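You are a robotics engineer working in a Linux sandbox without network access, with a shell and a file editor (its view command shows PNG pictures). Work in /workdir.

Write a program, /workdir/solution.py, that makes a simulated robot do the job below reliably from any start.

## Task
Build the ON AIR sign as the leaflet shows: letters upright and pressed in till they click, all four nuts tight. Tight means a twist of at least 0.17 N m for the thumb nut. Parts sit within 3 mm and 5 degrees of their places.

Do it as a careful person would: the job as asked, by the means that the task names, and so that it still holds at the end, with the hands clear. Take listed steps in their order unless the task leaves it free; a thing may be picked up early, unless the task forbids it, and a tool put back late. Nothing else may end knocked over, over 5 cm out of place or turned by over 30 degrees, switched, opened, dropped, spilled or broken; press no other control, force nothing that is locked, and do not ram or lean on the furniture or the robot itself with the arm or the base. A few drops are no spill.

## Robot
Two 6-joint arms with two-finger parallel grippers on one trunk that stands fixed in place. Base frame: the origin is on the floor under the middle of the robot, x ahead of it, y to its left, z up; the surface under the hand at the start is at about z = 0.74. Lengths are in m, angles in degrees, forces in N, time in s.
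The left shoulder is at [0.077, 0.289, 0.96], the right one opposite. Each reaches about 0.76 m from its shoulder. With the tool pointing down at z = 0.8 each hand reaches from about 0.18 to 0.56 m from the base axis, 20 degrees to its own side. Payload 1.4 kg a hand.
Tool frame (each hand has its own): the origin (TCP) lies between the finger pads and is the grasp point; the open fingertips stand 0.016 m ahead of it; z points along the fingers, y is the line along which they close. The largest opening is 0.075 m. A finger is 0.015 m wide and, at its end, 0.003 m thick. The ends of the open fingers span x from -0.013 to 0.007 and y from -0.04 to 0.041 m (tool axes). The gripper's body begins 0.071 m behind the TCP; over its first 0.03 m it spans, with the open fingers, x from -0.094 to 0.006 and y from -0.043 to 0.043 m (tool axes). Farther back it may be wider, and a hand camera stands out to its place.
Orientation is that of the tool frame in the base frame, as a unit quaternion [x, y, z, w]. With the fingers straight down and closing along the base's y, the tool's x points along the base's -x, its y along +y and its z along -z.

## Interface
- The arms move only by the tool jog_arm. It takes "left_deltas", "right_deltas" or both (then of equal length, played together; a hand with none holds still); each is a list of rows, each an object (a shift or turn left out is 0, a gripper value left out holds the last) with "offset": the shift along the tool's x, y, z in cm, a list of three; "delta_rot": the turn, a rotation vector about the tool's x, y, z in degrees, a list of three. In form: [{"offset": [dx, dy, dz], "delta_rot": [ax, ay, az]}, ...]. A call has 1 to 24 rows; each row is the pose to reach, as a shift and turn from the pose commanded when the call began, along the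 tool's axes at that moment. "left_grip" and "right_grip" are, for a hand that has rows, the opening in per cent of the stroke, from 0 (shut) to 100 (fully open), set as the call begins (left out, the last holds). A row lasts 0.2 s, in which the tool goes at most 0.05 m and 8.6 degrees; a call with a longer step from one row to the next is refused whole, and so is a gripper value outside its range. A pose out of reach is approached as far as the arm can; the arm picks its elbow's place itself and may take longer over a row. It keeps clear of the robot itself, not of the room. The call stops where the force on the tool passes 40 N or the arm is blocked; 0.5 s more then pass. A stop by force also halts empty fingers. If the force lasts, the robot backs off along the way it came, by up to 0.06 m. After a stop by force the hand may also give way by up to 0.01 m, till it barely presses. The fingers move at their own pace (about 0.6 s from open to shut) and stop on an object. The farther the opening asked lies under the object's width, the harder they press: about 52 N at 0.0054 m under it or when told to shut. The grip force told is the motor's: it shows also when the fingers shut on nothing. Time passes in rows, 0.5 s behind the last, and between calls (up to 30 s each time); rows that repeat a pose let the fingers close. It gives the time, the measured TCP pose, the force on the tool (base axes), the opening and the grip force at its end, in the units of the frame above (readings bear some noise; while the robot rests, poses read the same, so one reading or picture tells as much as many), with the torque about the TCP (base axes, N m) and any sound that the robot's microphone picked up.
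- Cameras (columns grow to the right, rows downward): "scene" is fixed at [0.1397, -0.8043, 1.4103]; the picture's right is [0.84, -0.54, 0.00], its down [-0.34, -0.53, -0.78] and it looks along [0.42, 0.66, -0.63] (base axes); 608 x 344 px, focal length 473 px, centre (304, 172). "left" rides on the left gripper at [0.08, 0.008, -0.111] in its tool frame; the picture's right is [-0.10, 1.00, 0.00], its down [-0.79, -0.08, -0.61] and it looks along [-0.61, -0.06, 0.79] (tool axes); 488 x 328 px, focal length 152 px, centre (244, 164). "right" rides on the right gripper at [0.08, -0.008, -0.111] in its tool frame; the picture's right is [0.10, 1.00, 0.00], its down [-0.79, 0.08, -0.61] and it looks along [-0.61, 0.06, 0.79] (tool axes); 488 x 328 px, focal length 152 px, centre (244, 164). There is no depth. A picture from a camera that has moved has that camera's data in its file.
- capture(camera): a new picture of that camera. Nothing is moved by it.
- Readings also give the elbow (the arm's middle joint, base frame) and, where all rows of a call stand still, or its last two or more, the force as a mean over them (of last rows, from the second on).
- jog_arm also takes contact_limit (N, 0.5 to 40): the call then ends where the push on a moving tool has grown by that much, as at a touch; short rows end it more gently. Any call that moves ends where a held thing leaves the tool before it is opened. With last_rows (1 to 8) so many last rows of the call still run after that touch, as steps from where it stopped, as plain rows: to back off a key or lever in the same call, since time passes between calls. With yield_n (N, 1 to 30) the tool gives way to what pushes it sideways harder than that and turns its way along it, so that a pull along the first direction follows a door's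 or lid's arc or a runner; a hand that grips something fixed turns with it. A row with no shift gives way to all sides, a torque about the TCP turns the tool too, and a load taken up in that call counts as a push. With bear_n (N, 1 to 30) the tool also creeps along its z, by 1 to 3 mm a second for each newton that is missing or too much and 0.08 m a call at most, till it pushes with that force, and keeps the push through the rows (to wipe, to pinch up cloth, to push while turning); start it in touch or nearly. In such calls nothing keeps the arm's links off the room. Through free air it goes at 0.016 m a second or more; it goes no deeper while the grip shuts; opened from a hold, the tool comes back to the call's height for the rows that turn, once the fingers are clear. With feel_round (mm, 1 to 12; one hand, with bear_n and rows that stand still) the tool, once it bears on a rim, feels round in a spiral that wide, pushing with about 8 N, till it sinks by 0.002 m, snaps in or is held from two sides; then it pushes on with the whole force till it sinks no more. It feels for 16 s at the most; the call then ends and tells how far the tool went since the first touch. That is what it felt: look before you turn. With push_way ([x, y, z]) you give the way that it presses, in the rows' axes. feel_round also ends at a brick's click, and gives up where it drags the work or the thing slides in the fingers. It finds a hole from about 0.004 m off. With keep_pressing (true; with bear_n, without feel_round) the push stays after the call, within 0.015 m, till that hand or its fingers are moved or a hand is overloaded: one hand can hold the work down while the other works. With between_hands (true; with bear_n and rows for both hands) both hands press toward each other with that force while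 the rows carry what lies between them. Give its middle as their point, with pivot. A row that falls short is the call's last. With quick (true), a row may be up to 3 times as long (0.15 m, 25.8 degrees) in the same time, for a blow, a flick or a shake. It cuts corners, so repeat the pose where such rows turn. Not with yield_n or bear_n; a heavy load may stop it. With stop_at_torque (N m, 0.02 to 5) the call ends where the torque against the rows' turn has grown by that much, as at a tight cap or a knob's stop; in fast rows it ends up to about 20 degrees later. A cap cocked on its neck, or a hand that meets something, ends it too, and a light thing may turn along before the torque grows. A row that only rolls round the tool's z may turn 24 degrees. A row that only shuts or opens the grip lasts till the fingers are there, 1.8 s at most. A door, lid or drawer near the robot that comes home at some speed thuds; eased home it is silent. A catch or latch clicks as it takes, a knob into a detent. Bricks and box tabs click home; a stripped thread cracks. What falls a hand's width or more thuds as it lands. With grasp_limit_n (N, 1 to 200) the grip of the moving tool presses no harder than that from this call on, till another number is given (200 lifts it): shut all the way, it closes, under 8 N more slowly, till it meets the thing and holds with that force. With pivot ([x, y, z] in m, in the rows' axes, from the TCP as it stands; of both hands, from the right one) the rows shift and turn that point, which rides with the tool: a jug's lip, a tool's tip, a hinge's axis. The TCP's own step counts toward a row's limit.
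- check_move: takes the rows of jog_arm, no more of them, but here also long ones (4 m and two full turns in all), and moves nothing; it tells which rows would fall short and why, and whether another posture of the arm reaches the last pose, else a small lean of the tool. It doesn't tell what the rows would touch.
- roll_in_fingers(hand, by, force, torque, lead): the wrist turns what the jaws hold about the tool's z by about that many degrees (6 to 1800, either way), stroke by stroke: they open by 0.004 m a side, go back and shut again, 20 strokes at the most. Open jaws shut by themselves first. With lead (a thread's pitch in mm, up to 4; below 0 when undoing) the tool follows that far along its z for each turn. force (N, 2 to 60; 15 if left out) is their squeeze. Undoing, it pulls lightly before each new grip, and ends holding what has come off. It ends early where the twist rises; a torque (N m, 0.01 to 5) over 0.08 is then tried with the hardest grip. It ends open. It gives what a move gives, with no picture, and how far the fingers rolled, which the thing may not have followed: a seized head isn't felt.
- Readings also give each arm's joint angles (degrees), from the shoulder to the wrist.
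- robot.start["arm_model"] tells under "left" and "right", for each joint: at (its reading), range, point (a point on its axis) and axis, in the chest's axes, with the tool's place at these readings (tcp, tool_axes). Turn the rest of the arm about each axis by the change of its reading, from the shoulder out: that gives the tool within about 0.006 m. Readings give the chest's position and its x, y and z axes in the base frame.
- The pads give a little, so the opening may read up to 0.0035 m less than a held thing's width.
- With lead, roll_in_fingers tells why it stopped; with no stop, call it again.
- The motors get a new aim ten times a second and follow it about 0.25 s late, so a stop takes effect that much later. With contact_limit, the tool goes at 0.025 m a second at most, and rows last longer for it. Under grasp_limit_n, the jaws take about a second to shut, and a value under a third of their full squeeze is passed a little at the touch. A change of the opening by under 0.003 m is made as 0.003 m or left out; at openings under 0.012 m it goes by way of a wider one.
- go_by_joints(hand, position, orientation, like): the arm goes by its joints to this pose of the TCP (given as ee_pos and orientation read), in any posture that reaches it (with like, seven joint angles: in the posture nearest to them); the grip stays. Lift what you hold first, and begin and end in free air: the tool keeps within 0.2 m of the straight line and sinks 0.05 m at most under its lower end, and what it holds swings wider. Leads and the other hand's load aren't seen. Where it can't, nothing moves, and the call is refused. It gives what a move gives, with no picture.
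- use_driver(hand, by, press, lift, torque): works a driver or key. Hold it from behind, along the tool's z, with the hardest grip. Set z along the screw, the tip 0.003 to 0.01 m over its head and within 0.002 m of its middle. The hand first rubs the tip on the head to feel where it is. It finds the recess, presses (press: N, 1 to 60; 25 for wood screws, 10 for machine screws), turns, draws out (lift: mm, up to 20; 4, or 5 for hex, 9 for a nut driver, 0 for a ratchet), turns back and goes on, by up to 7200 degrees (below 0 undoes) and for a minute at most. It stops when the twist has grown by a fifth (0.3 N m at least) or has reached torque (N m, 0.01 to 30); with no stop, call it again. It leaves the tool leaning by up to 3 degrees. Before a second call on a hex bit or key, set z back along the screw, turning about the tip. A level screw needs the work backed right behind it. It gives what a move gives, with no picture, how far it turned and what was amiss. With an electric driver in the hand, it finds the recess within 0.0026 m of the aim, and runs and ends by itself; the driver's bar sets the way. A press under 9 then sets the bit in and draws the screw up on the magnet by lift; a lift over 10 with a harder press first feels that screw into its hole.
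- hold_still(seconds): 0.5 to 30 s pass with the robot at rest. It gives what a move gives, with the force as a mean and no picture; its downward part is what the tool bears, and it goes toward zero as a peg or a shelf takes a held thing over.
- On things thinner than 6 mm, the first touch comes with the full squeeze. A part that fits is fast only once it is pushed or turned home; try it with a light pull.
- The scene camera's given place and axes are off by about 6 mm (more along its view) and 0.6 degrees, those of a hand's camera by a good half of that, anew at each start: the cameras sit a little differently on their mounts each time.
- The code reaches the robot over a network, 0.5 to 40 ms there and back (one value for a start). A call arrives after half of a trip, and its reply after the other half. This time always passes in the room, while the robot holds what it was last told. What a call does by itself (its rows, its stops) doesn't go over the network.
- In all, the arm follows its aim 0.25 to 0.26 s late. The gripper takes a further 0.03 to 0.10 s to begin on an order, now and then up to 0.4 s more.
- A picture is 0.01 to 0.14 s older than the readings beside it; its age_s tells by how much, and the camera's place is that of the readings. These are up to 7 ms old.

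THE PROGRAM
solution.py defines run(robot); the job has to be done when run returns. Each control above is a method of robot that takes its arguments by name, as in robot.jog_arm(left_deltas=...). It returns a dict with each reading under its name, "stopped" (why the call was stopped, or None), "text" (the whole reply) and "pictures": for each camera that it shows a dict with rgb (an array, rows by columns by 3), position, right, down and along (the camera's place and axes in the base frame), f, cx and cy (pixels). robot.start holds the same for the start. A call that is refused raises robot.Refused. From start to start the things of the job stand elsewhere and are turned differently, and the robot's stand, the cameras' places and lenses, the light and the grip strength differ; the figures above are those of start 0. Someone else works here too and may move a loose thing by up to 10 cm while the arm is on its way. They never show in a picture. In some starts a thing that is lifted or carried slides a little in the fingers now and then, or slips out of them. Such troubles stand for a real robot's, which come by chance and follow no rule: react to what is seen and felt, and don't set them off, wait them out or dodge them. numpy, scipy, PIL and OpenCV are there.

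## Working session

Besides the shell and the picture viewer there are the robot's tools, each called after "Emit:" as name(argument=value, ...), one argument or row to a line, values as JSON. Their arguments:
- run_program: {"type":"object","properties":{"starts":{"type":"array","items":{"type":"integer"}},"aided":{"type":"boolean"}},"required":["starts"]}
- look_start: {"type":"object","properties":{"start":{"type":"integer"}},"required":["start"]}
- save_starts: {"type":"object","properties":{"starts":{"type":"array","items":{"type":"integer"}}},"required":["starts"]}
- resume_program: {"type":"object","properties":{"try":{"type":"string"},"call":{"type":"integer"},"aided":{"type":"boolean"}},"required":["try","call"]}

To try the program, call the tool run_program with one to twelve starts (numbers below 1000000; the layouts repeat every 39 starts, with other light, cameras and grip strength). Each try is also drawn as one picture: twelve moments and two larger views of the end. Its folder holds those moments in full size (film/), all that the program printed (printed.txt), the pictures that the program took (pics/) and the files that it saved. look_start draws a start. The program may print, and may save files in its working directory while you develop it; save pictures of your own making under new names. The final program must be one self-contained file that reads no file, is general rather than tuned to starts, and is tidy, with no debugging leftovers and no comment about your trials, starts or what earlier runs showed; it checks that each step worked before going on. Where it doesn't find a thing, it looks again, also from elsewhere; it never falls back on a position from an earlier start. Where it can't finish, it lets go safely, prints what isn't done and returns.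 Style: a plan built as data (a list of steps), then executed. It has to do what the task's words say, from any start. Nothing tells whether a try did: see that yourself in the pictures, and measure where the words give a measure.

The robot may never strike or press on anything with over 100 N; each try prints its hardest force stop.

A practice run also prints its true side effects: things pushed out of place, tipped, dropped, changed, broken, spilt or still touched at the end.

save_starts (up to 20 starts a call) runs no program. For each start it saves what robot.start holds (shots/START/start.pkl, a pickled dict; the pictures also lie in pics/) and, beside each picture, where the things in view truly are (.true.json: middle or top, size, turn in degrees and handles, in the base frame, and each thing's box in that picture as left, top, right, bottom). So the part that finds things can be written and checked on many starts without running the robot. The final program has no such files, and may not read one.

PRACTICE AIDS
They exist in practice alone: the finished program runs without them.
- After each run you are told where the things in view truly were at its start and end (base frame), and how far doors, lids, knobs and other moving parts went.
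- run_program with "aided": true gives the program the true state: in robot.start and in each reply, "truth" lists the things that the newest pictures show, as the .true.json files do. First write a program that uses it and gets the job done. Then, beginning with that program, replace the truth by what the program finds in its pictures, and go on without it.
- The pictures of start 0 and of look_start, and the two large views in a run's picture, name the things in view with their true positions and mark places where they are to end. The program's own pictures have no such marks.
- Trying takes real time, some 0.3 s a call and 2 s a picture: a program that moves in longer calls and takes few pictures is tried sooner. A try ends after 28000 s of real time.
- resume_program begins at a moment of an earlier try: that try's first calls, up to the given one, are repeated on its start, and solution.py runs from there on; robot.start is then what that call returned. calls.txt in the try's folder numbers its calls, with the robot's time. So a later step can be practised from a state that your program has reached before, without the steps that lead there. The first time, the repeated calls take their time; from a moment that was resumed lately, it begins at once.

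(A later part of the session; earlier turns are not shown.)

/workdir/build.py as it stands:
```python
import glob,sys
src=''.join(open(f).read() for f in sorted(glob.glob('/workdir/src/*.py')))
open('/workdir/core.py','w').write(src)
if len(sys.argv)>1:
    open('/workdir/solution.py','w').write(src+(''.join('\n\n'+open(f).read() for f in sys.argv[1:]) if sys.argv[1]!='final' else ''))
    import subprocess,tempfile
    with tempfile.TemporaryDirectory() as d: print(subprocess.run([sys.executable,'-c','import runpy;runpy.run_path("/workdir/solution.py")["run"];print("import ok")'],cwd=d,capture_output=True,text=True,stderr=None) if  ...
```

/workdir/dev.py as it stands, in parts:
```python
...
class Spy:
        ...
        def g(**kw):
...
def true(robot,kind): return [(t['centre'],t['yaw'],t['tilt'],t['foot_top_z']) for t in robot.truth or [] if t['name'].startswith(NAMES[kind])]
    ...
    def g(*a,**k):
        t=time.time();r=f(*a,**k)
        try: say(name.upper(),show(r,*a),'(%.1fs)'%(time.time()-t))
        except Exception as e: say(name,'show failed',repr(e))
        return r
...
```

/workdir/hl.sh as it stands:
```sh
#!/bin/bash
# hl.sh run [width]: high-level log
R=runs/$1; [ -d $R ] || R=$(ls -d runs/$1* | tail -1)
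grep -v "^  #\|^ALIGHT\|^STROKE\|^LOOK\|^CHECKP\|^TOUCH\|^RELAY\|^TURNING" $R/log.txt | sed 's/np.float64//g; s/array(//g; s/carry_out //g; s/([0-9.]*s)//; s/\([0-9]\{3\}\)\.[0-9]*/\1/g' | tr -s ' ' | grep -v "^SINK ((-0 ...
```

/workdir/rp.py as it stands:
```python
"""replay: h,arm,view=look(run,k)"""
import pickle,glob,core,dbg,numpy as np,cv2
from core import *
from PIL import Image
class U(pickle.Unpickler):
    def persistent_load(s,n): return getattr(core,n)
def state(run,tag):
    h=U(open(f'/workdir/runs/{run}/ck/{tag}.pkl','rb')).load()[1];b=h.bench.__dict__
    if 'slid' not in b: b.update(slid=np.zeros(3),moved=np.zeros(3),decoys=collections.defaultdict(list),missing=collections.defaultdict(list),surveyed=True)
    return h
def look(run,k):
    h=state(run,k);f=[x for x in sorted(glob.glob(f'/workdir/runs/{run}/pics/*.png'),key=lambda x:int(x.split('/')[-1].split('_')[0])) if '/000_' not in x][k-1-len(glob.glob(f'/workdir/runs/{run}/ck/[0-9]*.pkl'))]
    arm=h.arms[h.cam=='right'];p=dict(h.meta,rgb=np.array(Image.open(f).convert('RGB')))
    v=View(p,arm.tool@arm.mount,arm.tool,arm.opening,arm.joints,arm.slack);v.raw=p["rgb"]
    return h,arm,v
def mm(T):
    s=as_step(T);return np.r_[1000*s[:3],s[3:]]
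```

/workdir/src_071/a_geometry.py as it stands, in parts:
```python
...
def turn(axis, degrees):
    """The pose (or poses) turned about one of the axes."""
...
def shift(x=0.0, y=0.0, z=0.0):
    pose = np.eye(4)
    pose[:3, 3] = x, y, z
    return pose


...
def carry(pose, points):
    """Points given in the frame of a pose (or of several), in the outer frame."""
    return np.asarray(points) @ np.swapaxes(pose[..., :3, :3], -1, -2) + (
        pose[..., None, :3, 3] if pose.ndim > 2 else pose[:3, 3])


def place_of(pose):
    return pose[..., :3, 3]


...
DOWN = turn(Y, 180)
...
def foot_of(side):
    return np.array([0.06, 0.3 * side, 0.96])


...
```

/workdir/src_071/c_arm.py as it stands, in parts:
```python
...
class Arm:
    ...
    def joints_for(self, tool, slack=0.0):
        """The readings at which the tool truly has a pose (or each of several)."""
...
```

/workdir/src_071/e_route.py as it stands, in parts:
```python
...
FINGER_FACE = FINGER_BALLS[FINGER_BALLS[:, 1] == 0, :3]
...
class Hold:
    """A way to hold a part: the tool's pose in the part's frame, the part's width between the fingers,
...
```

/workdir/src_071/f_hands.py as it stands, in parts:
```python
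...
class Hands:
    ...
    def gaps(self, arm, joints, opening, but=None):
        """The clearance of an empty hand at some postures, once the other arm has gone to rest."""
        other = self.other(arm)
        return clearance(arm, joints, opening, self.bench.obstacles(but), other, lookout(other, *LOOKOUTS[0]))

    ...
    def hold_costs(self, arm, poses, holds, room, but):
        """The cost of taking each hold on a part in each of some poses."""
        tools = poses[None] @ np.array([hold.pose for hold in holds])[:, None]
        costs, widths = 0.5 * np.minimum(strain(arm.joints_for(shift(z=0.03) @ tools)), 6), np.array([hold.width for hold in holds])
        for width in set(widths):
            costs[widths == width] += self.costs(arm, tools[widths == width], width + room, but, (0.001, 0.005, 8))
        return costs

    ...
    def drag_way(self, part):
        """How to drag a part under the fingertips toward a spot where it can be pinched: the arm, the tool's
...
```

```bash
cd /workdir && awk '/STEP 14/{f=1} /RECOVERED/{if(f){c++; if(c==1) exit}} f' runs/071_start91/log.txt | cut -c1-200 | head -48; cat pic.py
```

```text
=====STEP 14 tighten a nut on stud 4 cpu 111 real 3031 sim 2125.7
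CHECKPOINT s14 1184
RELAY_WAY ('nut', array([ 0.73, -0.05]), inf) (0.2s)
DRAG_WAY ('nut', array([ 0.73, -0.05]), np.float64(8.6), 'right', 'tilt 49', array([  -0., -195.])) (0.4s)
  #1185 2127.3 jog_ r n=1 {'grasp_limit_n': 200, 'right_grip': 0.0} [ 556.7 -268.3  833.8] F [-0.69, -0.1, -0.78] w 0.0 T 0.0 
  #1186 2132.7 jog_ r n=24  [705.8 -66.7 839.7] F [-4.1, -0.7, 0.2] w 0.0 T 0.01 
  #1187 2134.2 jog_ r n=5  [711.6 -55.9 802.9] F [-1.0, -0.2, 0.6] w 0.0 T 0.02 
  #1188 capture 158
LOOK  (0.8s)
  #1189 2136.2 jog_ r n=3  [708.9 -57.4 779.4] F [0.3, -0.5, 1.7] w 0.0 T 0.01 
  #1190 2137.9 jog_ r n=6  [711.7 -56.1 768.6] F [-3.72, -1.53, 1.09] w 0.0 T 0.02 
  #1191 2139.0 jog_ r n=3  [705.7 -58.6 767. ] F [2.6, 1.0, -1.1] w 0.0 T 0.0 
  #1192 2141.0 jog_ r n=7  [710.3 -57.2 767.6] F [-3.09, -1.14, 0.95] w 0.0 T -0.06 
ALIGHT (True, array([0.97, 2.33])) (4.6s)
  #1193 2142.9 jog_ r n=7  [712.4 -56.  761. ] F [-1.13, -0.36, 0.8] w 0.0 T 0.06 
  #1194 2144.8 jog_ r n=7  [712.9 -56.1 759.8] F [-0.93, -0.34, 3.65] w 0.0 T 0.03 
SINK ((-0.005, -0.009, -0.013), np.float64(0.7), np.float64(3.65)) (4.1s)
TOUCH right None h 0.7 toolxy [0.12 2.29] yaw 0.3 rock -1.5 elbow 47 (8.7s)
  #1195 2146.5 jog_ r n=6  [712.3 -75.3 761.2] F [3.65, 1.72, -0.3] w 0.0 T -0.03 
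  #1196 2148.1 jog_ r n=5  [705.1 -95.2 746.6] F [2.26, 1.1, -0.95] w 0.0 T -0.05 
  #1197 2149.6 jog_ r n=5  [ 705.5 -117.6  749. ] F [3.46, 0.87, -1.28] w 0.0 T -0.03 
  #1198 2151.1 jog_ r n=5  [ 707.6 -133.9  749.1] F [3.98, 0.56, -1.5] w 0.0 T -0.05 
  #1199 2152.7 jog_ r n=5  [ 710.2 -154.8  749.4] F [3.05, 1.29, -1.44] w 0.0 T -0.01 
  #1200 2154.2 jog_ r n=5  [ 705.  -175.1  745.7] F [2.81, 0.52, -1.22] w 0.0 T 0.0 
  #1201 2155.7 jog_ r n=5  [ 707.6 -191.4  746.1] F [-0.74, -0.02, 0.49] w 0.0 T -0.05 
  #1202 2157.2 jog_ r n=5  [ 708.3 -211.4  745.1] F [0.98, 0.12, 0.67] w 0.0 T 0.0 
  #1203 2158.8 jog_ r n=5  [ 707.5 -226.8  743.9] F [-0.23, 0.48, 1.22] w 0.0 T -0.01 
  #1204 2160.3 jog_ r n=5  [ 707.1 -244.4  743.5] F [0.19, 0.96, 1.06] w 0.0 T 0.0 
  #1205 2162.0 jog_ r n=6  [ 701.1 -249.9  768.6] F [1.3, -0.3, -0.7] w 0.0 T 0.01 
  #1206 capture 159
LOOK  (0.5s)
RELAY_WAY ('nut', array([ 0.73, -0.24]), 7.0, 'right', 47, 0.0246, array([ 0.42, -0.18])) (0.1s)
  #1207 2167.9 jog_ r n=24  [ 710.9 -258.6  792.6] F [0.7, -0.1, 0.1] w 0.0 T -0.04 
  #1208 2169.1 jog_ r n=1 {'grasp_limit_n': 200, 'right_grip': 56.8} [ 710.9 -257.8  792.4] F [-3.41, -0.16, 0.09] w 0.042 T -0.05 
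  #1209 capture 160
LOOK  (0.4s)
  #1210 2171.6 jog_ r n=8  [ 598.4 -199.   861.4] F [3.86, 0.7, 0.33] w 0.042 T -0.01 
  #1211 capture 161
LOOK case [ 0.04 -0.37 -0.21 -0.38] (0.5s)
SETBACK the nut is not where it was < fit_nut fetch g pick find
CHECKPOINT r1211 1211
  #1212 2175.3 jog_ r n=14  [ 261.8 -425.2  934.1] F [1.09, -0.75, 0.35] w 0.042 T 0.0 
  #1213 2176.9 jog_ l n=5  [263.6 472.1 922.9] F [-0.59, -0.56, -0.04] w 0.0367 T 0.01 
  #1214 capture 162
LOOK case [ 0.28 -0.52 -0.27 -0.1 ] (0.5s)
  #1215 2179.1 jog_ l n=8  [449.3 429.2 920.8] F [-2.02, -0.79, -0.86] w 0.0367 T -0.04 
  #1216 capture 163
LOOK case [ 0.76 -2.07 -0.4  -0.13] (0.5s)
"""pic.py run k1 k2 ... -> v/a.png"""
import sys,glob,mont
run=sys.argv[1];fs=[x for x in sorted(glob.glob(f'/workdir/runs/{run}/pics/*.png'),key=lambda x:int(x.split('/')[-1].split('_')[0])) if '/000_' not in x]
fs=fs[-len(glob.glob(f'/workdir/runs/{run}/ck/[0-9]*.pkl')):]
ks=[int(k) for k in sys.argv[2:] if ',' not in k];crop=[tuple(map(int,k.split(','))) for k in sys.argv[2:] if ',' in k]
mont.mont([fs[k-1 if k>0 else k] for k in ks],'/workdir/v/a.png',2 if len(ks)<=4 else 3,(1.3 if len(ks)<=4 else 1) if not crop else 440/(crop[0][2]-crop[0][0]),crop[0] if crop else None)
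```

View /workdir/runs/071_start91/film.png

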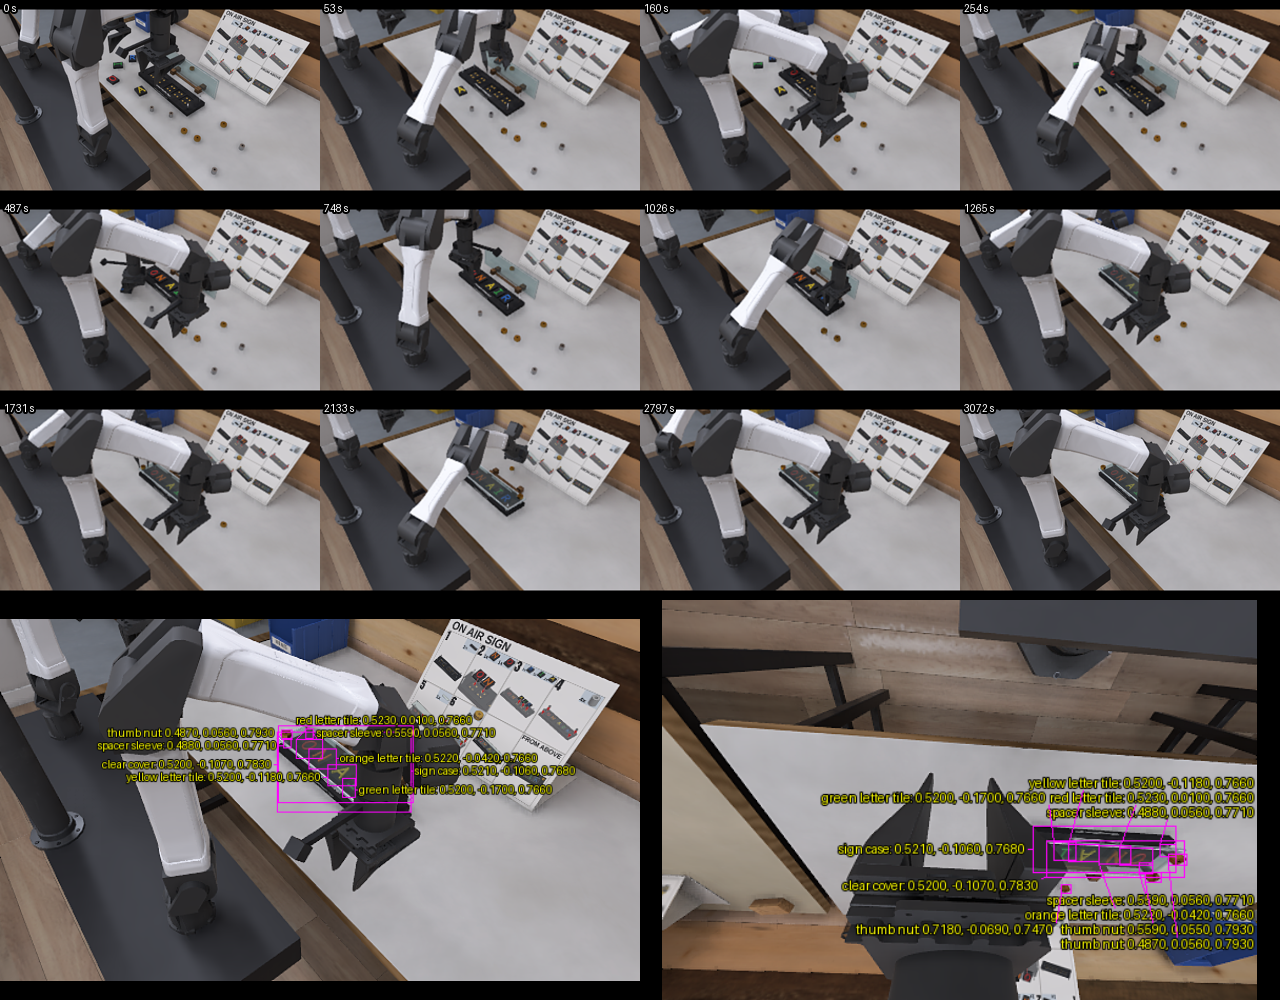

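```bash
cd /workdir; cat > u1.py <<'E'
import json,glob,numpy as np
rows=[]
for s in range(39):
    th={}
    for f in glob.glob(f'shots/{s}/**/*.true.json',recursive=True):
        j=json.load(open(f)); L=j if isinstance(j,list) else j.get('things',j)
        for t in L: th[(t['name'],round(t['centre'][0],3),round(t['centre'][1],3))]=t
    for (n,x,y) in th:
        if n.startswith(('thumb','spacer')) or 'letter' in n:
            d=np.hypot(x-.06,abs(y)-.3)
            if d>0.655: rows.append((round(d,3),s,n[:12],x,y))
for r in sorted(rows,reverse=True): print(r)
E
python3 u1.py 2>&1 | tail -40; grep -c "DRAG_WAY ('nut'\|DRAG_WAY ('sleeve'" runs/0{59,6*,7*}_*/log.txt | grep -v ":0"
```

```text
(np.float64(0.746), 10, 'yellow lette', 0.785, 0.125)
(np.float64(0.708), 13, 'orange lette', 0.717, 0.037)
(np.float64(0.703), 25, 'yellow lette', 0.71, -0.033)
(np.float64(0.7), 13, 'thumb nut', 0.718, -0.06)
(np.float64(0.694), 0, 'thumb nut', 0.744, -0.182)
(np.float64(0.679), 17, 'thumb nut', 0.715, 0.121)
(np.float64(0.67), 30, 'blue letter ', 0.728, 0.245)
(np.float64(0.662), 6, 'thumb nut', 0.701, -0.134)
(np.float64(0.658), 17, 'green letter', 0.718, 0.294)
(np.float64(0.657), 30, 'yellow lette', 0.661, 0.035)
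runs/060_start1/log.txt:9
runs/060_start17/log.txt:3
runs/060_start28/log.txt:1
runs/063_start0/log.txt:2
runs/068_start32/log.txt:7
runs/068_start33/log.txt:1
runs/068_start36/log.txt:2
runs/068_start38/log.txt:2
runs/069_start40/log.txt:12
runs/069_start67/log.txt:14
runs/070_start78/log.txt:1
runs/070_start79/log.txt:11
runs/071_start91/log.txt:4
runs/071_start95/log.txt:14
```

```bash
cd /workdir && cat src/e_route.py
```

```text
# ---------------------------------------------------------------------------------------------
# Keeping the arms clear of things, and choosing how to hold a part
# ---------------------------------------------------------------------------------------------

def finger_balls():
    """Balls (x, y, z, radius) over a finger, with y counted outward from its gripping face."""
    balls = []
    for z, back, thickness in ((17, -4, 3), (9, -11, 3.6), (1, -18, 5), (-8, -26, 7.5), (-18, -35, 10),
                               (-30, -47, 15), (-42, -64, 20), (-55, -87, 22)):
        for x in np.linspace(back, 6, min(int((6 - back) / 9) + 2, 8)):
            balls += [(x, y, z, 1.5 + 0.05 * (17 - z)) for y in (0, thickness)]
    return np.array(balls) / 1000


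FINGER_BALLS = finger_balls()
HAND_BALLS = np.array([(x, y, z, 12) for x in (-88, -66, -44, -22, 0) for y in (-36, -12, 12, 36) for z in (-76, -94)] +
                      [(-44, 0, z, 36) for z in (-115, -140, -166)] +
                      [(10, 0, -125, 16), (35, 0, -122, 16), (58, 0, -120, 16), (85, 0, -117, 27)]) / 1000
HULL_BALLS = np.array([(-15, 0, -20, 45), (-44, 0, -86, 65), (-44, 0, -150, 42), (20, 0, -122, 30), (85, 0, -117, 42)]) / 1000
FINGER_FACE = FINGER_BALLS[FINGER_BALLS[:, 1] == 0, :3]
LIMB_RADIUS = 0.04
FINGER_SKIM, LEAST_LIFT = 0.003, 0.0035
SLAB = box_corners((-0.2, -0.45, 0.80), (0.17, 0.45, 0.865))


def arm_balls(arm, joints, opening):
    """Balls over the fingers, the hand and the links at each of several postures, as centres and radii."""
    tool = arm.true_pose(joints)
    ideal, links = forward(arm.side, joints)
    shoulder, elbow, pitch, yaw = np.moveaxis(carry(tool @ inverse(ideal), links), 1, 0)
    motor = np.cross(pitch - yaw, turn(Z, -arm.side * joints[:, 0])[:, :3, 1])
    hand = np.vstack([np.c_[on_finger(FINGER_BALLS[:, :3], sign, opening), FINGER_BALLS[:, 3]] for sign in (-1, 1)] + [HAND_BALLS])
    limbs = [yaw - 0.55 * motor] + [pitch + share * (elbow - pitch) for share in (0, 0.2, 0.4, 0.6, 0.8, 1)]
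    centres = np.concatenate([carry(tool, hand[:, :3]), np.stack(limbs, axis=1)], axis=1)
    return centres, np.r_[hand[:, 3], np.full(len(limbs), LIMB_RADIUS)], np.linspace(shoulder, elbow, 6, axis=1)


def clearance(arm, joints, opening, obstacles, other, other_joints, load=None):
    """The least gap at each posture between the arm (with the points of its load, in the tool frame) and
    the table, the obstacles and the rest of the robot. Gaps over 0.02 m are not told apart."""
    centres, radii, upper_arm = arm_balls(arm, joints, opening)
    limbs, bulky = radii == LIMB_RADIUS, (radii > 0.015) & (radii < LIMB_RADIUS)
    hull, neighbour = (np.concatenate([carry(each.true_pose(postures), HULL_BALLS[:, :3]), balls[:, limbs]], axis=1) for each, postures, balls in
                       ((arm, joints, centres), (other, other_joints[None], arm_balls(other, other_joints[None], 0)[0])))
    sizes = np.r_[HULL_BALLS[:, 3], radii[limbs]]
    gaps = np.minimum((norm(hull[:, :, None] - neighbour) - sizes[:, None] - sizes).min(axis=(1, 2)) - 0.01,
                      (norm(centres[:, bulky, None] - upper_arm[:, None]).min(axis=2) - radii[bulky]).min(axis=1) - 0.05)
    centres[:, radii < 0.01, 2] += FINGER_SKIM
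    if load is not None:
        centres, radii = np.concatenate([centres, carry(arm.true_pose(joints), load)], axis=1), np.r_[radii, np.zeros(len(load))]
    lowest = centres[..., 2] - radii
    gaps = np.minimum(gaps, lowest.min(axis=1) - TABLE).clip(max=0.02)

    def keep_off(corners, rows, columns, local):
        outside = np.maximum(corners[0] - local, local - corners[-1])
        np.minimum.at(gaps, rows, norm(outside.clip(0)) + outside.max(axis=1).clip(max=0) - radii[columns])

    for pose, corners in obstacles:
        low, high = carry(pose, corners).min(axis=0) - 0.02, carry(pose, corners).max(axis=0) + 0.02
        rows, columns = np.nonzero((lowest < high[2]) & (centres[..., 0] + radii > low[0]) & (centres[..., 0] - radii < high[0]))
        keep_off(corners, rows, columns, carry(inverse(pose), centres[rows, columns]))
    as_read = carry(forward(arm.side, joints)[0] @ inverse(arm.true_pose(joints)), centres)
    rows, columns = np.nonzero(as_read[..., 0] - radii < SLAB[-1, 0] + 0.02)
    keep_off(SLAB, rows, columns, as_read[rows, columns])
    return gaps


def surface_points(corners, spacing=0.012):
    """Points over a box."""
    axes = [np.linspace(a, b, int((b - a) / spacing) + 2) for a, b in zip(corners[0], corners[-1])]
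    return np.array(list(itertools.product(*axes)))


def route(arm, goal, gaps_at):
    """The lowest clear way to a posture: up, across and down. None if there is none."""
    best, best_margin = None, -0.008
    clear = arm.tool[2, 3] + 0.02 * (gaps_at(arm.joints[None])[0] < 0.006)
    for level in TABLE + np.array([0.045, 0.065, 0.085, 0.11, 0.135, 0.16, 0.19, 0.22]):
        up, down = arm.way_up(arm.joints, max(level, clear)), arm.way_up(goal, level)[::-1]
        across = np.linspace(up[-1], down[0], 2 + int(np.abs(down[0] - up[-1]).max() / 1.5))
        path = np.vstack([up, across, down])
        places = place_of(forward(arm.side, path)[0])
        gaps, gone = gaps_at(path), np.r_[0, np.cumsum(norm(np.diff(places, axis=0)))]
        wanted = np.minimum(gaps[0] + 0.2 * (gone - 0.04).clip(0), gaps[-1] + 0.2 * (gone[-1] - gone - 0.04).clip(0))
        margin = (gaps - (wanted - 0.002).clip(max=0.016)).min()
        if margin > best_margin + 0.001:
            best, best_margin = np.vstack([up[2::2], up[-1], down[0], down[::-2][::-1]]), margin
        if margin >= 0:
            break
    return best


@dataclass(frozen=True, eq=False)
class Hold:
    """A way to hold a part: the tool's pose in the part's frame, the part's width between the fingers,
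    the tool's pitch, and the height of the fingertips above the part's foot."""
    pose: np.ndarray
    width: float
    pitch: float
    lift: float


PITCHES = (0, -5, 5, -10, 10, -17, 17, -25, 25, -33, 33, -40, 40, 47)


def holds_of(kind):
    lift = {"sleeve": 0.006, "nut": LEAST_LIFT}.get(kind, 0.0075)
    sides = [(0, 2 * RINGS[kind].radius)] if kind in RINGS else [(0, 0.052), (180, 0.052), (90, 0.042), (270, 0.042)]
    holds = []
    for (yaw, width), pitch in itertools.product(sides, PITCHES):
        pose = turn(Z, yaw) @ turn(Y, -pitch) @ DOWN @ shift(z=-0.011)
        holds.append(Hold(shift(z=lift - carry(pose, FINGER_FACE)[:, 2].min()) @ pose, width, pitch, lift))
    return holds


def holds_on_stray(kind, pose):
    """The holds on a part that has fallen into a pose. A ring is taken from above with the fingers closing level."""
    if kind not in RINGS:
        return holds_of(kind)
    ring, axis = RINGS[kind], pose[:3, Z]
    sides = [(yaw, 2 * ring.radius, ring.waist) for yaw in range(0, 360, 15 if abs(axis[Z]) > 0.95 else 180)]
    sides += [(yaw, ring.height, 0) for yaw in (90, 270) if abs(axis[Z]) < 0.3]
    holds = []
    for (yaw, width, low), hold in itertools.product(sides, holds_of(kind)):
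        x, y, _ = carry(pose, (0, 0, (low + ring.height) / 2))
        foot = shift(x, y, ring.lowest(pose) + LEAST_LIFT - hold.lift) @ turn(Z, yaw + np.degrees(np.arctan2(axis[Y], axis[X])))
        holds.append(Hold(inverse(pose) @ foot @ hold.pose, width, hold.pitch, LEAST_LIFT))
    return holds


def tumble_of(kind, poses):
    """How far parts are from upright; a sleeve may stand on either end."""
    lean = lean_of(poses)
    return np.minimum(lean, 180 - lean) if kind == "sleeve" else lean


def unrest(kind, poses):
    """The cost of letting parts go in these poses: high unless they come to stand upright, infinite where they would topple."""
    tumble = tumble_of(kind, poses)
    tilt = np.abs(wrapped(tumble, 90))
    return np.where(tilt < 16, (tumble - wrapped(tumble, 90)) / 5 + tilt / 4, np.inf)


def presses():
    """Tool poses that put the lowest point of the shut fingertips at the origin."""
    heading, tilt, roll = np.array(list(itertools.product(range(-90, 91, 10), range(0, 66, 7), range(-135, 136, 15)))).T
    poses = (turn(Z, heading) @ turn(Y, -tilt) @ turn(Z, roll) @ DOWN)[(tilt > 0) | (heading == 0)]
    tips = carry(poses, FINGER_FACE[:5])
    weights = special.softmax(-tips[..., 2:] / 0.001, axis=1)
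    poses[:, :3, 3] = -(tips * weights).sum(axis=1)
    return poses


PRESSES = presses()
PRESS_TILTS = 180 - lean_of(PRESSES)


def twins_of(kind):
    """The turns that leave a part looking the same."""
    return turn(Z, np.arange(0, 360, 15 if kind in RINGS else 180 if kind in SAME_UPSIDE_DOWN else 360))
```

```bash
cd /workdir && python3 build.py >/dev/null; cat > u2.py <<'E'
from rp import *
np.set_printoptions(precision=1,suppress=True,linewidth=200)
def hold(pitch,lift,depth=0.011,roll=0):
    pose = turn(Y, -pitch) @ turn(Z,roll)@ DOWN @ shift(z=-depth)
    return Hold(shift(z=lift - carry(pose, FINGER_FACE)[:, 2].min()) @ pose, 0.0246, pitch, lift)
for run,tag in (('071_start91','s14'),('070_start78','s14'),('071_start95','s14'),('063_start0','s14')):
    try: h=state(run,tag)
    except Exception as e: print(run,e);continue
    h.mishaps=[]
    for p in h.bench.loose:
        if p.kind!='nut': continue
        print(run,1000*p.middle,'stand',mm(h.bench.stand),'case',mm(h.bench.case))
        for arm in h.arms:
            P=(33,37,40,44,47,50,54)
            for lift in (0.0035,0.006,0.008,0.010):
                tw=p.pose@turn(Z,np.arange(0,360,5))
                c=h.hold_costs(arm,tw,[hold(a,lift) for a in P],0.014,p).min(axis=1)
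                if np.isfinite(c).any(): print('  ',arm.name,lift,c)
E
python3 u2.py 2>&1 | tail -40
```

```text
071_start91 [732.1 -45.6 747.5] stand [ 649.8 -104.1  740.     0.     0.    90.8] case [535.1 -95.9 740.    0.    0.  -89.5]
071_start91 [ 415.  -314.1  747.5] stand [ 649.8 -104.1  740.     0.     0.    90.8] case [535.1 -95.9 740.    0.    0.  -89.5]
   right 0.0035 [0.  0.  0.  0.  0.  5.8 inf]
   right 0.006 [0.  0.  0.  0.  0.  0.8 inf]
   right 0.008 [ 0.  0.  0.  0.  0.  0. inf]
   right 0.01 [ 0.  0.  0.  0.  0.  0. inf]
071_start91 [ 426.1 -369.5  747.5] stand [ 649.8 -104.1  740.     0.     0.    90.8] case [535.1 -95.9 740.    0.    0.  -89.5]
   right 0.0035 [0.  0.  0.  0.  0.  5.8 inf]
   right 0.006 [0.  0.  0.  0.  0.  0.8 inf]
   right 0.008 [ 0.  0.  0.  0.  0.  0. inf]
   right 0.01 [ 0.  0.  0.  0.  0.  0. inf]
070_start78 [ 748.3 -187.9  747.5] stand [625.1 -72.9 740.    0.    0.   91.6] case [ 496.3 -113.2  740.     0.     0.   -84.4]
   right 0.0035 [inf inf inf inf inf  8. inf]
   right 0.006 [inf inf inf inf inf  3. inf]
   right 0.008 [inf inf inf inf inf 2.2 inf]
   right 0.01 [inf inf inf inf inf 2.2 inf]
071_start95 [720.6 107.9 747.5] stand [594.6  91.2 740.    0.    0.   92.3] case [497.9  85.7 740.   -0.   -0.  -90.8]
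071_start95 [ 484.7 -158.9  747.5] stand [594.6  91.2 740.    0.    0.   92.3] case [497.9  85.7 740.   -0.   -0.  -90.8]
   left 0.0035 [0.5 0.  0.  0.1 0.1 5.9 inf]
   left 0.006 [0.5 0.  0.  0.1 0.1 0.9 inf]
   left 0.008 [0.5 0.  0.  0.  0.1 0.1 inf]
   left 0.01 [0.5 0.  0.  0.  0.1 0.1 inf]
   right 0.0035 [0.  0.  0.  0.  0.  5.8 inf]
   right 0.006 [0.  0.  0.  0.  0.  0.8 inf]
   right 0.008 [ 0.  0.  0.  0.  0.  0. inf]
   right 0.01 [ 0.  0.  0.  0.  0.  0. inf]
063_start0 [ 746.5 -183.7  747.5] stand [625.1 -69.  740.    0.    0.   92. ] case [ 513.6 -103.5  740.     0.     0.   -88.6]
   right 0.0035 [ inf  inf  inf  inf 17.3  7.5  inf]
   right 0.006 [ inf  inf  inf  inf 17.7  3.1  inf]
   right 0.008 [ inf  inf  inf  inf 17.8  2.3  inf]
   right 0.01 [ inf  inf  inf  inf 17.9  2.6  inf]
```

```bash
cd /workdir && cat > u3.py <<'E'
from rp import *
np.set_printoptions(precision=1,suppress=True,linewidth=200)
def hold(pitch,lift,depth=0.011,roll=0):
    pose = turn(Y, -pitch) @ turn(Z,roll)@ DOWN @ shift(z=-depth)
    return Hold(shift(z=lift - carry(pose, FINGER_FACE)[:, 2].min()) @ pose, 0.0246, pitch, lift)
for run,tag,side in (('071_start91','s14',1),('071_start95','s14',0),('070_start78','s14',1)):
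    h=state(run,tag);h.mishaps=[];arm=h.arms[side]
    p=max((p for p in h.bench.loose if p.kind=='nut'),key=lambda p:p.pose[0,3])
    print(run,1000*p.middle,'leaflet',1000*place_of(h.bench.leaflet),'depth',h.bench.depth)
    d=(p.middle-foot_of(arm.side))[:2];hd=np.degrees(np.arctan2(d[1],d[0]))
    for lift in (0.0035,0.007,0.010):
      for pitch in (40,44,47,50,53):
        T=shift(*place_of(p.pose))@turn(Z,hd+np.arange(-30,31,10))@hold(pitch,lift).pose
        j=arm.joints_for(T);ok=np.isfinite(j).all(1);g=np.full(len(T),np.nan)
        if ok.any(): g[ok]=h.gaps(arm,j[ok],0.0246+0.014,p)
        print('  ',lift,pitch,'elbow',j[:,2],'gap',1000*g)
    w=h.drag_way(p)
    if len(w)>1:
        R=w[2];print('press z',R[:3,2],'y',R[:3,1],'x',R[:3,0],'joints',arm.joints_for(shift(*p.middle+(0,0,.0075))@R))
E
python3 u3.py 2>&1 | tail -60; ./hl.sh 071_start95 200 | awk '/STEP 14/{f=1} f' | grep -v "^SINK\|^SEE_STRAY" | cut -c1-200 | head -20
```

```text
071_start91 [732.1 -45.6 747.5] leaflet [ 797.3 -243.9  740. ] depth 0.7339643753376901
   0.0035 40 elbow [nan nan nan nan nan nan nan] gap [nan nan nan nan nan nan nan]
   0.0035 44 elbow [nan nan nan nan nan nan nan] gap [nan nan nan nan nan nan nan]
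   0.0035 47 elbow [nan nan nan nan nan nan nan] gap [nan nan nan nan nan nan nan]
   0.0035 50 elbow [nan nan nan nan nan nan nan] gap [nan nan nan nan nan nan nan]
   0.0035 53 elbow [nan nan nan nan nan nan nan] gap [nan nan nan nan nan nan nan]
   0.007 40 elbow [nan nan nan nan nan nan nan] gap [nan nan nan nan nan nan nan]
   0.007 44 elbow [nan nan nan nan nan nan nan] gap [nan nan nan nan nan nan nan]
   0.007 47 elbow [nan nan nan nan nan nan nan] gap [nan nan nan nan nan nan nan]
   0.007 50 elbow [nan nan nan nan nan nan nan] gap [nan nan nan nan nan nan nan]
   0.007 53 elbow [nan nan nan nan nan nan nan] gap [nan nan nan nan nan nan nan]
   0.01 40 elbow [nan nan nan nan nan nan nan] gap [nan nan nan nan nan nan nan]
   0.01 44 elbow [nan nan nan nan nan nan nan] gap [nan nan nan nan nan nan nan]
   0.01 47 elbow [nan nan nan nan nan nan nan] gap [nan nan nan nan nan nan nan]
   0.01 50 elbow [nan nan nan nan nan nan nan] gap [nan nan nan nan nan nan nan]
   0.01 53 elbow [nan nan nan nan nan nan nan] gap [nan nan nan nan nan nan nan]
press z [ 0.7  0.1 -0.7] y [0.6 0.1 0.8] x [-0.2  1.  -0. ] joints [18.7 77.5 48.1  7.2 98.5 94.6]
071_start95 [720.6 107.9 747.5] leaflet [ 742.1 -144.   740. ] depth 0.7281896561727292
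   0.0035 40 elbow [nan nan nan nan nan nan nan] gap [nan nan nan nan nan nan nan]
   0.0035 44 elbow [ nan  nan 17.2 24.4 15.6  nan  nan] gap [ nan  nan -6.  -3.2 -7.9  nan  nan]
   0.0035 47 elbow [ nan 28.2 37.2 39.5 37.  27.5  nan] gap [  nan -13.4 -13.9  -4.3  -8.8  -9.    nan]
   0.0035 50 elbow [23.5 40.3 46.5 48.2 46.3 39.9 21.8] gap [ -2.7 -20.2 -21.9  -8.1  -9.2  -9.4  -5.3]
   0.0035 53 elbow [36.8 48.  53.3 54.8 53.1 47.7 36.1] gap [ -5.9 -22.1 -29.9 -12.2 -11.4 -11.6  -9.4]
   0.007 40 elbow [nan nan nan nan nan nan nan] gap [nan nan nan nan nan nan nan]
   0.007 44 elbow [ nan  nan 17.  24.4 15.3  nan  nan] gap [ nan  nan -2.5 -3.2 -7.9  nan  nan]
   0.007 47 elbow [ nan 28.2 37.3 39.5 37.1 27.5  nan] gap [  nan -10.  -10.4  -4.7  -9.4  -9.6   nan]
   0.007 50 elbow [23.6 40.3 46.5 48.3 46.4 40.  22. ] gap [ -1.7 -17.3 -18.4  -6.9  -8.1  -8.2  -4.3]
   0.007 53 elbow [36.9 48.1 53.4 54.9 53.2 47.8 36.2] gap [ -2.7 -22.1 -26.4  -9.1 -11.2 -11.4  -7. ]
   0.01 40 elbow [nan nan nan nan nan nan nan] gap [nan nan nan nan nan nan nan]
   0.01 44 elbow [ nan  nan 16.8 24.3 14.6  nan  nan] gap [ nan  nan  0.5 -2.8 -7.4  nan  nan]
   0.01 47 elbow [ nan 28.2 37.3 39.6 37.1 27.5  nan] gap [ nan -7.  -7.4 -4.7 -9.5 -9.7  nan]
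   0.01 50 elbow [23.7 40.4 46.6 48.4 46.4 40.  22.1] gap [ -0.6 -14.6 -15.4  -5.4  -9.4  -9.5  -5.4]
   0.01 53 elbow [37.  48.2 53.4 55.  53.3 47.9 36.3] gap [ -2.5 -21.  -23.4  -8.7 -10.4 -10.6  -6.4]
press z [ 0.7 -0.1 -0.7] y [-0.7  0.4 -0.6] x [-0.4 -0.9 -0.2] joints [12.2 72.9 50.1 12.8 91.5 76.3]
070_start78 [ 748.3 -187.9  747.5] leaflet [ 789.  -219.9  740. ] depth 0.7525739300620672
   0.0035 40 elbow [nan nan nan nan nan nan nan] gap [nan nan nan nan nan nan nan]
   0.0035 44 elbow [nan nan nan nan nan nan nan] gap [nan nan nan nan nan nan nan]
   0.0035 47 elbow [ nan  nan  nan 16.3  nan  nan  nan] gap [nan nan nan  5. nan nan nan]
   0.0035 50 elbow [ nan 20.2 33.7 36.5 33.6 19.7  nan] gap [  nan -21.7 -14.7   2.1   2.1   2.1   nan]
   0.0035 53 elbow [ nan 36.1 43.5 45.6 43.4 36.   nan] gap [  nan -25.1 -15.5  -5.9  -5.9  -5.9   nan]
   0.007 40 elbow [nan nan nan nan nan nan nan] gap [nan nan nan nan nan nan nan]
   0.007 44 elbow [nan nan nan nan nan nan nan] gap [nan nan nan nan nan nan nan]
   0.007 47 elbow [ nan  nan  nan 16.4  nan  nan  nan] gap [nan nan nan 8.5 nan nan nan]
   0.007 50 elbow [ nan 20.4 33.8 36.6 33.7 19.9  nan] gap [  nan -18.3 -12.8   5.6   5.6   5.6   nan]
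   0.007 53 elbow [ nan 36.3 43.6 45.7 43.5 36.1  nan] gap [  nan -25.  -15.5  -2.4  -2.4  -2.4   nan]
   0.01 40 elbow [nan nan nan nan nan nan nan] gap [nan nan nan nan nan nan nan]
   0.01 44 elbow [nan nan nan nan nan nan nan] gap [nan nan nan nan nan nan nan]
   0.01 47 elbow [ nan  nan  nan 16.3  nan  nan  nan] gap [ nan  nan  nan 11.5  nan  nan  nan]
   0.01 50 elbow [ nan 20.5 33.9 36.6 33.8 20.   nan] gap [  nan -15.3 -10.8   8.6   8.6   8.6   nan]
   0.01 53 elbow [ nan 36.4 43.7 45.7 43.6 36.2  nan] gap [  nan -23.  -15.    0.6   0.6   0.6   nan]
press z [ 0.7  0.3 -0.7] y [-0.7  0.5 -0.5] x [-0.2 -0.8 -0.5] joints [ 10.9  74.9  46.6   7.5  82.  -49.8]
=====STEP 14 tighten a nut on stud 4 cpu 136 real 3090 sim 2174
DRAG_WAY ('nut', [0.72, 0.11]), (3.1), 'left', 'tilt 42', [-11.48, 27.72])) 
INSPECT ('nut', [714, 116, 747]), 'lean 1', []) 
TAKE ('left', 'nut', 47, [714, 116, 739]), 'lean 0') 
PICK ('left', 'nut', 47, 0.0246, [-0.42, 0.16, 4.49, 0. , 0. , -0. ])) 
PUT_DOWN ([367, -8.06, 747 ]), 'lean 0', 'tool lean 47') 
TAKE ('right', 'nut', 0, [370, -9.89, 740]), 'lean 0') 
PICK ('right', 'nut', 0, 0.0246, [-0.41, -0.17, 0.1 , -0. , -0. , 0. ])) 
LOWER [ 0.6 -1.41 2.27 -0.11 -0.97 -0.13] 
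```

```bash
cd /workdir && cat src/b_vision2.py; grep -n "INSPECT ('nut', array(\[612" -B6 runs/071_start91/log.txt | cut -c1-120
```

```text
# ---------------------------------------------------------------------------------------------
# Rings that have fallen, and may lie anywhere and any way up
# ---------------------------------------------------------------------------------------------

class Patch:
    """What a view shows round a point, redrawn as if it were seen straight on."""
    CELLS = np.stack(stencil(0.024, 0.001), axis=-1)
    DIRECTIONS = circle(1, 0, 60)[:, :2]

    def __init__(self, view, point, blur):
        self.eye, self.distance = place_of(view.camera), norm(point - place_of(view.camera))
        self.axes = facing_along(point - self.eye)
        pixels = view.project(point + self.CELLS @ self.axes[:, :2].T)
        seen = view.sees(pixels, view.gripper) & (norm(self.CELLS) < 0.021 + 2 * blur)
        self.cells, self.rgb = self.CELLS[seen], ndimage.gaussian_filter(view.sample(view.rgb, pixels), (1000 * blur,) * 2 + (0,))[seen]
        self.rgb -= self.rgb.mean(axis=0)
        self.reaches = (self.DIRECTIONS @ self.cells.T).astype(np.float32)
        self.sectors = special.softmax(self.cells @ circle(400, 0, 10)[:, :2].T, axis=1)
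        self.blur = np.hypot(blur, 0.6 * self.distance / view.focus)

    def project(self, points):
        local = (points - self.eye) @ self.axes
        return local[:, :2] / local[:, 2:] * self.distance

    def depth(self, points):
        """How deep each cell lies within the outline of a convex thing."""
        return ((self.DIRECTIONS @ self.project(points).T).max(axis=1, keepdims=True).astype(np.float32) - self.reaches).min(axis=0)

    def layers(self, ring, pose):
        """How much each cell shows of a ring's bore, its flat faces, its shadow, each strip of its wall and
        each sector of the ground."""
        eye, blur = carry(inverse(pose), self.eye)[Z], self.blur
        face = wall = shadow = 0
        for radius, low, high in ring.drums[::1 if eye > ring.waist else -1]:
            ends = [carry(pose, circle(radius, z)) for z in (low, high)]
            depth = self.depth(np.vstack(ends))
            body, top = special.ndtr(depth / blur), special.ndtr(self.depth(ends[int(eye > low)]) / blur) * (not low < eye < high)
            face, wall, shadow = face * (1 - body) + top, wall * (1 - body) + body - top, np.maximum(shadow, special.ndtr(depth / 0.005))
        bore = face * special.ndtr(self.depth(carry(pose, circle(ring.bore, ring.height * (eye > 0)))) / blur)
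        foot, head = self.project(carry(pose, [(0, 0, 0), (0, 0, ring.height)]))
        across = (self.cells - foot) @ ((head - foot)[::-1] * (1, -1)) / (norm(head - foot) + 1e-9) / ring.radius
        strips, ground = special.softmax(-(across[:, None] - np.linspace(-0.9, 0.9, 7)) ** 2 / 0.06, axis=1), 1 - face - wall
        sheen = (face - bore)[:, None] * (self.cells - head) / ring.radius
        return np.c_[bore, face - bore, 0.3 * sheen, 0.2 * shadow * ground, wall[:, None] * strips, ground[:, None] * self.sectors]

    def explain(self, layers, values):
        """The weights of layers that best explain some values of the cells."""
        return np.linalg.solve(layers.T @ layers + 0.3 * np.eye(layers.shape[1]), layers.T @ values)

    def unexplained(self, layers):
        return self.rgb - layers @ self.explain(layers, self.rgb)


def fit_tumbled(patches, ring, start, sigma):
    """Shifts and tilts a ring until it explains some patches, of which all but the first may be a little off.
    `start` is the pose of its middle. Returns the share of the contrast left unexplained, and the new such pose."""
    def pose_at(step):
        return shift(*step[:3]) @ start @ small_motion(np.r_[0, 0, 0, step[3:], 0])

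    def layers_at(patch, step):
        return patch.layers(ring, pose_at(step) @ shift(z=-ring.height / 2))

    prior = np.diag(np.r_[sigma, np.full(3 * len(patches) - 3, 0.002)] ** -2)
    shares = [np.c_[np.eye(5), np.kron(unit[1:], np.eye(5, 3))] for unit in np.eye(len(patches))]
    state, probes = np.zeros(len(prior)), np.array([2e-4, 2e-4, 2e-4, 1, 1])
    for _ in range(5):
        information, pull = prior.copy(), -prior @ state
        for patch, share in zip(patches, shares):
            layers = layers_at(patch, share @ state)
            colours, error = patch.explain(layers, patch.rgb), patch.unexplained(layers).ravel()
            slopes = np.array([(layers_at(patch, share @ state + step) - layers) @ colours for step in np.diag(probes)])
            slopes = share.T @ ((slopes - layers @ patch.explain(layers, slopes)).reshape(5, -1) / probes[:, None])
            weighted = slopes / (error ** 2 + 4 * error.var() + 1e-4) / 6
            information, pull = information + weighted @ slopes.T, pull + weighted @ error
        state = state + np.linalg.solve(information, pull)
    left = [patch.unexplained(layers_at(patch, share @ state)).var() / patch.unexplained(patch.sectors).var()
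            for patch, share in zip(patches, shares)]
    return np.exp(np.log(left).mean()), pose_at(state[:5])


def see_tumbled(views, kind, point, level_at, likely_axis=(0, 0, 0)):
    """The pose of a ring whose middle is near a point, and the share of the contrast that it leaves unexplained.
    A ring that leans is thought less likely than one that stands or lies. The first view counts most."""
    ring, level = RINGS[kind], level_at(point[None, :2])[0]
    views = [view for view in views if view.sees(view.project(point), view.gripper, 6)]
    if not views:
        return None, 1.0

    def rested(middle):
        sight = place_of(middle) - place_of(views[0].camera)
        return shift(*(sight * (level - ring.lowest(middle @ shift(z=-ring.height / 2))) / sight[2])) @ middle

    leans = range(0, 181 if ring.waist else 91, 45)
    guesses = [(lean, shift(*point) @ turn(Z, yaw) @ turn(Y, lean)) for lean in leans for yaw in range(0, 360, 45 if lean % 180 else 360)]
    for blur in (0.0015, 0.0):
        patches, fits = [Patch(view, place_of(guesses[0][1]), blur) for view in views], []
        for lean, middle in guesses:
            sigma = (0.006, 0.006, 0.001, 20 if lean % 180 else 1, 20 if lean % 90 else 1)
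            unexplained, middle = fit_tumbled(patches, ring, rested(middle), sigma)
            fits.append((unexplained * (1.4 if lean % 90 else 1) * (0.6 if middle[:3, 2] @ likely_axis > 0.8 else 1), lean, middle))
        fits.sort(key=lambda fit: fit[0])
        guesses = [fit[1:] for fit in fits[:8]]
    return rested(fits[0][2]) @ shift(z=-ring.height / 2), fits[0][0]


def stray_spots(looks, kind, level_at):
    """The places that look like a ring of a kind, each with how much it does. Each look is a view and the mask
    of the known things in it; `level_at` tells the height of what a ring would rest on."""
    low, high = (TABLE_EDGE, -0.68), (0.8, 0.68)

    def mean_map(height, measure):
        votes, weights = 0, 1e-9
        for view, hidden in looks:
            plan = Plan(view, lambda spots: level_at(spots) + height, 0.002, low, high)
            weight = view.sees(plan.pixels, hidden) * (view.camera[2, 3] - plan.points[..., 2]) ** 2 / norm(plan.points - place_of(view.camera)) ** 4
            votes, weights = votes + weight * measure(plan.draw(view.rgb)), weights + weight
        return (votes / weights).astype(np.float32), weights

    def brassy(rgb):
        return (np.abs(hue_of(rgb) - 43) < 16) & (np.ptp(rgb, axis=2) > np.minimum(0.45 * rgb.max(axis=2), 0.25).clip(0.12))

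    def steely(rgb):
        light = rgb.max(axis=2)
        usual = cv2.medianBlur((100 * light).clip(0, 255).astype(np.uint8), 21) / 100
        return (np.abs(light - usual) / 0.15).clip(max=1) * (np.ptp(rgb, axis=2) < 0.3 * light) * (light > 0.28)

    def pale(rgb):
        return (2 * rgb.min(axis=2) - rgb.max(axis=2)).clip(0)

    alike, radius = mean_map(0.01, brassy if kind == "nut" else steely)[0], np.hypot(*stencil(0.026, 0.002))
    around = np.sort([mean_under(alike, (np.abs(radius - 0.021) < 0.005) & (stencil(0.026, 0.002, yaw)[0] > 0.9 * radius))
                      for yaw in range(0, 360, 30)], axis=0)
    score = cv2.GaussianBlur(mean_under(alike, radius < 0.009) - around[-4:].mean(axis=0), (0, 0), 1)
    if kind == "sleeve":
        tops, weights = mean_map(RINGS[kind].height, pale)
        bored = cv2.erode(tops, (np.abs(radius - 0.0062) < 0.001).astype(np.uint8)) - tops
        score = np.maximum(score, 0.8 * np.tanh(bored / 0.15) * (weights > 3))
    found = peaks(score, 0.15, 8, 60)
    spots = np.array(low) + 0.002 * found
    return list(zip(np.c_[spots, level_at(spots) + 0.01], score[tuple(found.T)]))
2026-  #1373 2475.4 jog_ r n=14  [ 255.7 -423.9  926.4] F [1.09, -0.71, 0.35] w 0.0431 T -0.02 
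2027-SEE_STRAY_RING [('nut', array([615.18, 639.93, 752.34]), 'lean 90', 2)] (11.3s)
2028-RECOVERED [('nut', [608, 639], 2)]
2029-  #1374 2494.3 jog_ l n=12  [562.3 578.3 901.9] F [-2.98, -2.65, -0.71] w 0.0425 T -0.02 
2030-  #1375 capture 220
2031-LOOK  (1.1s)
2032:INSPECT ('nut', array([612.69, 634.32, 752.38]), 'lean 89', []) (1.1s)
```

```bash
cd /workdir && python3 pic.py 071_start91 220 221 158 159
```

```text
(no output)
```

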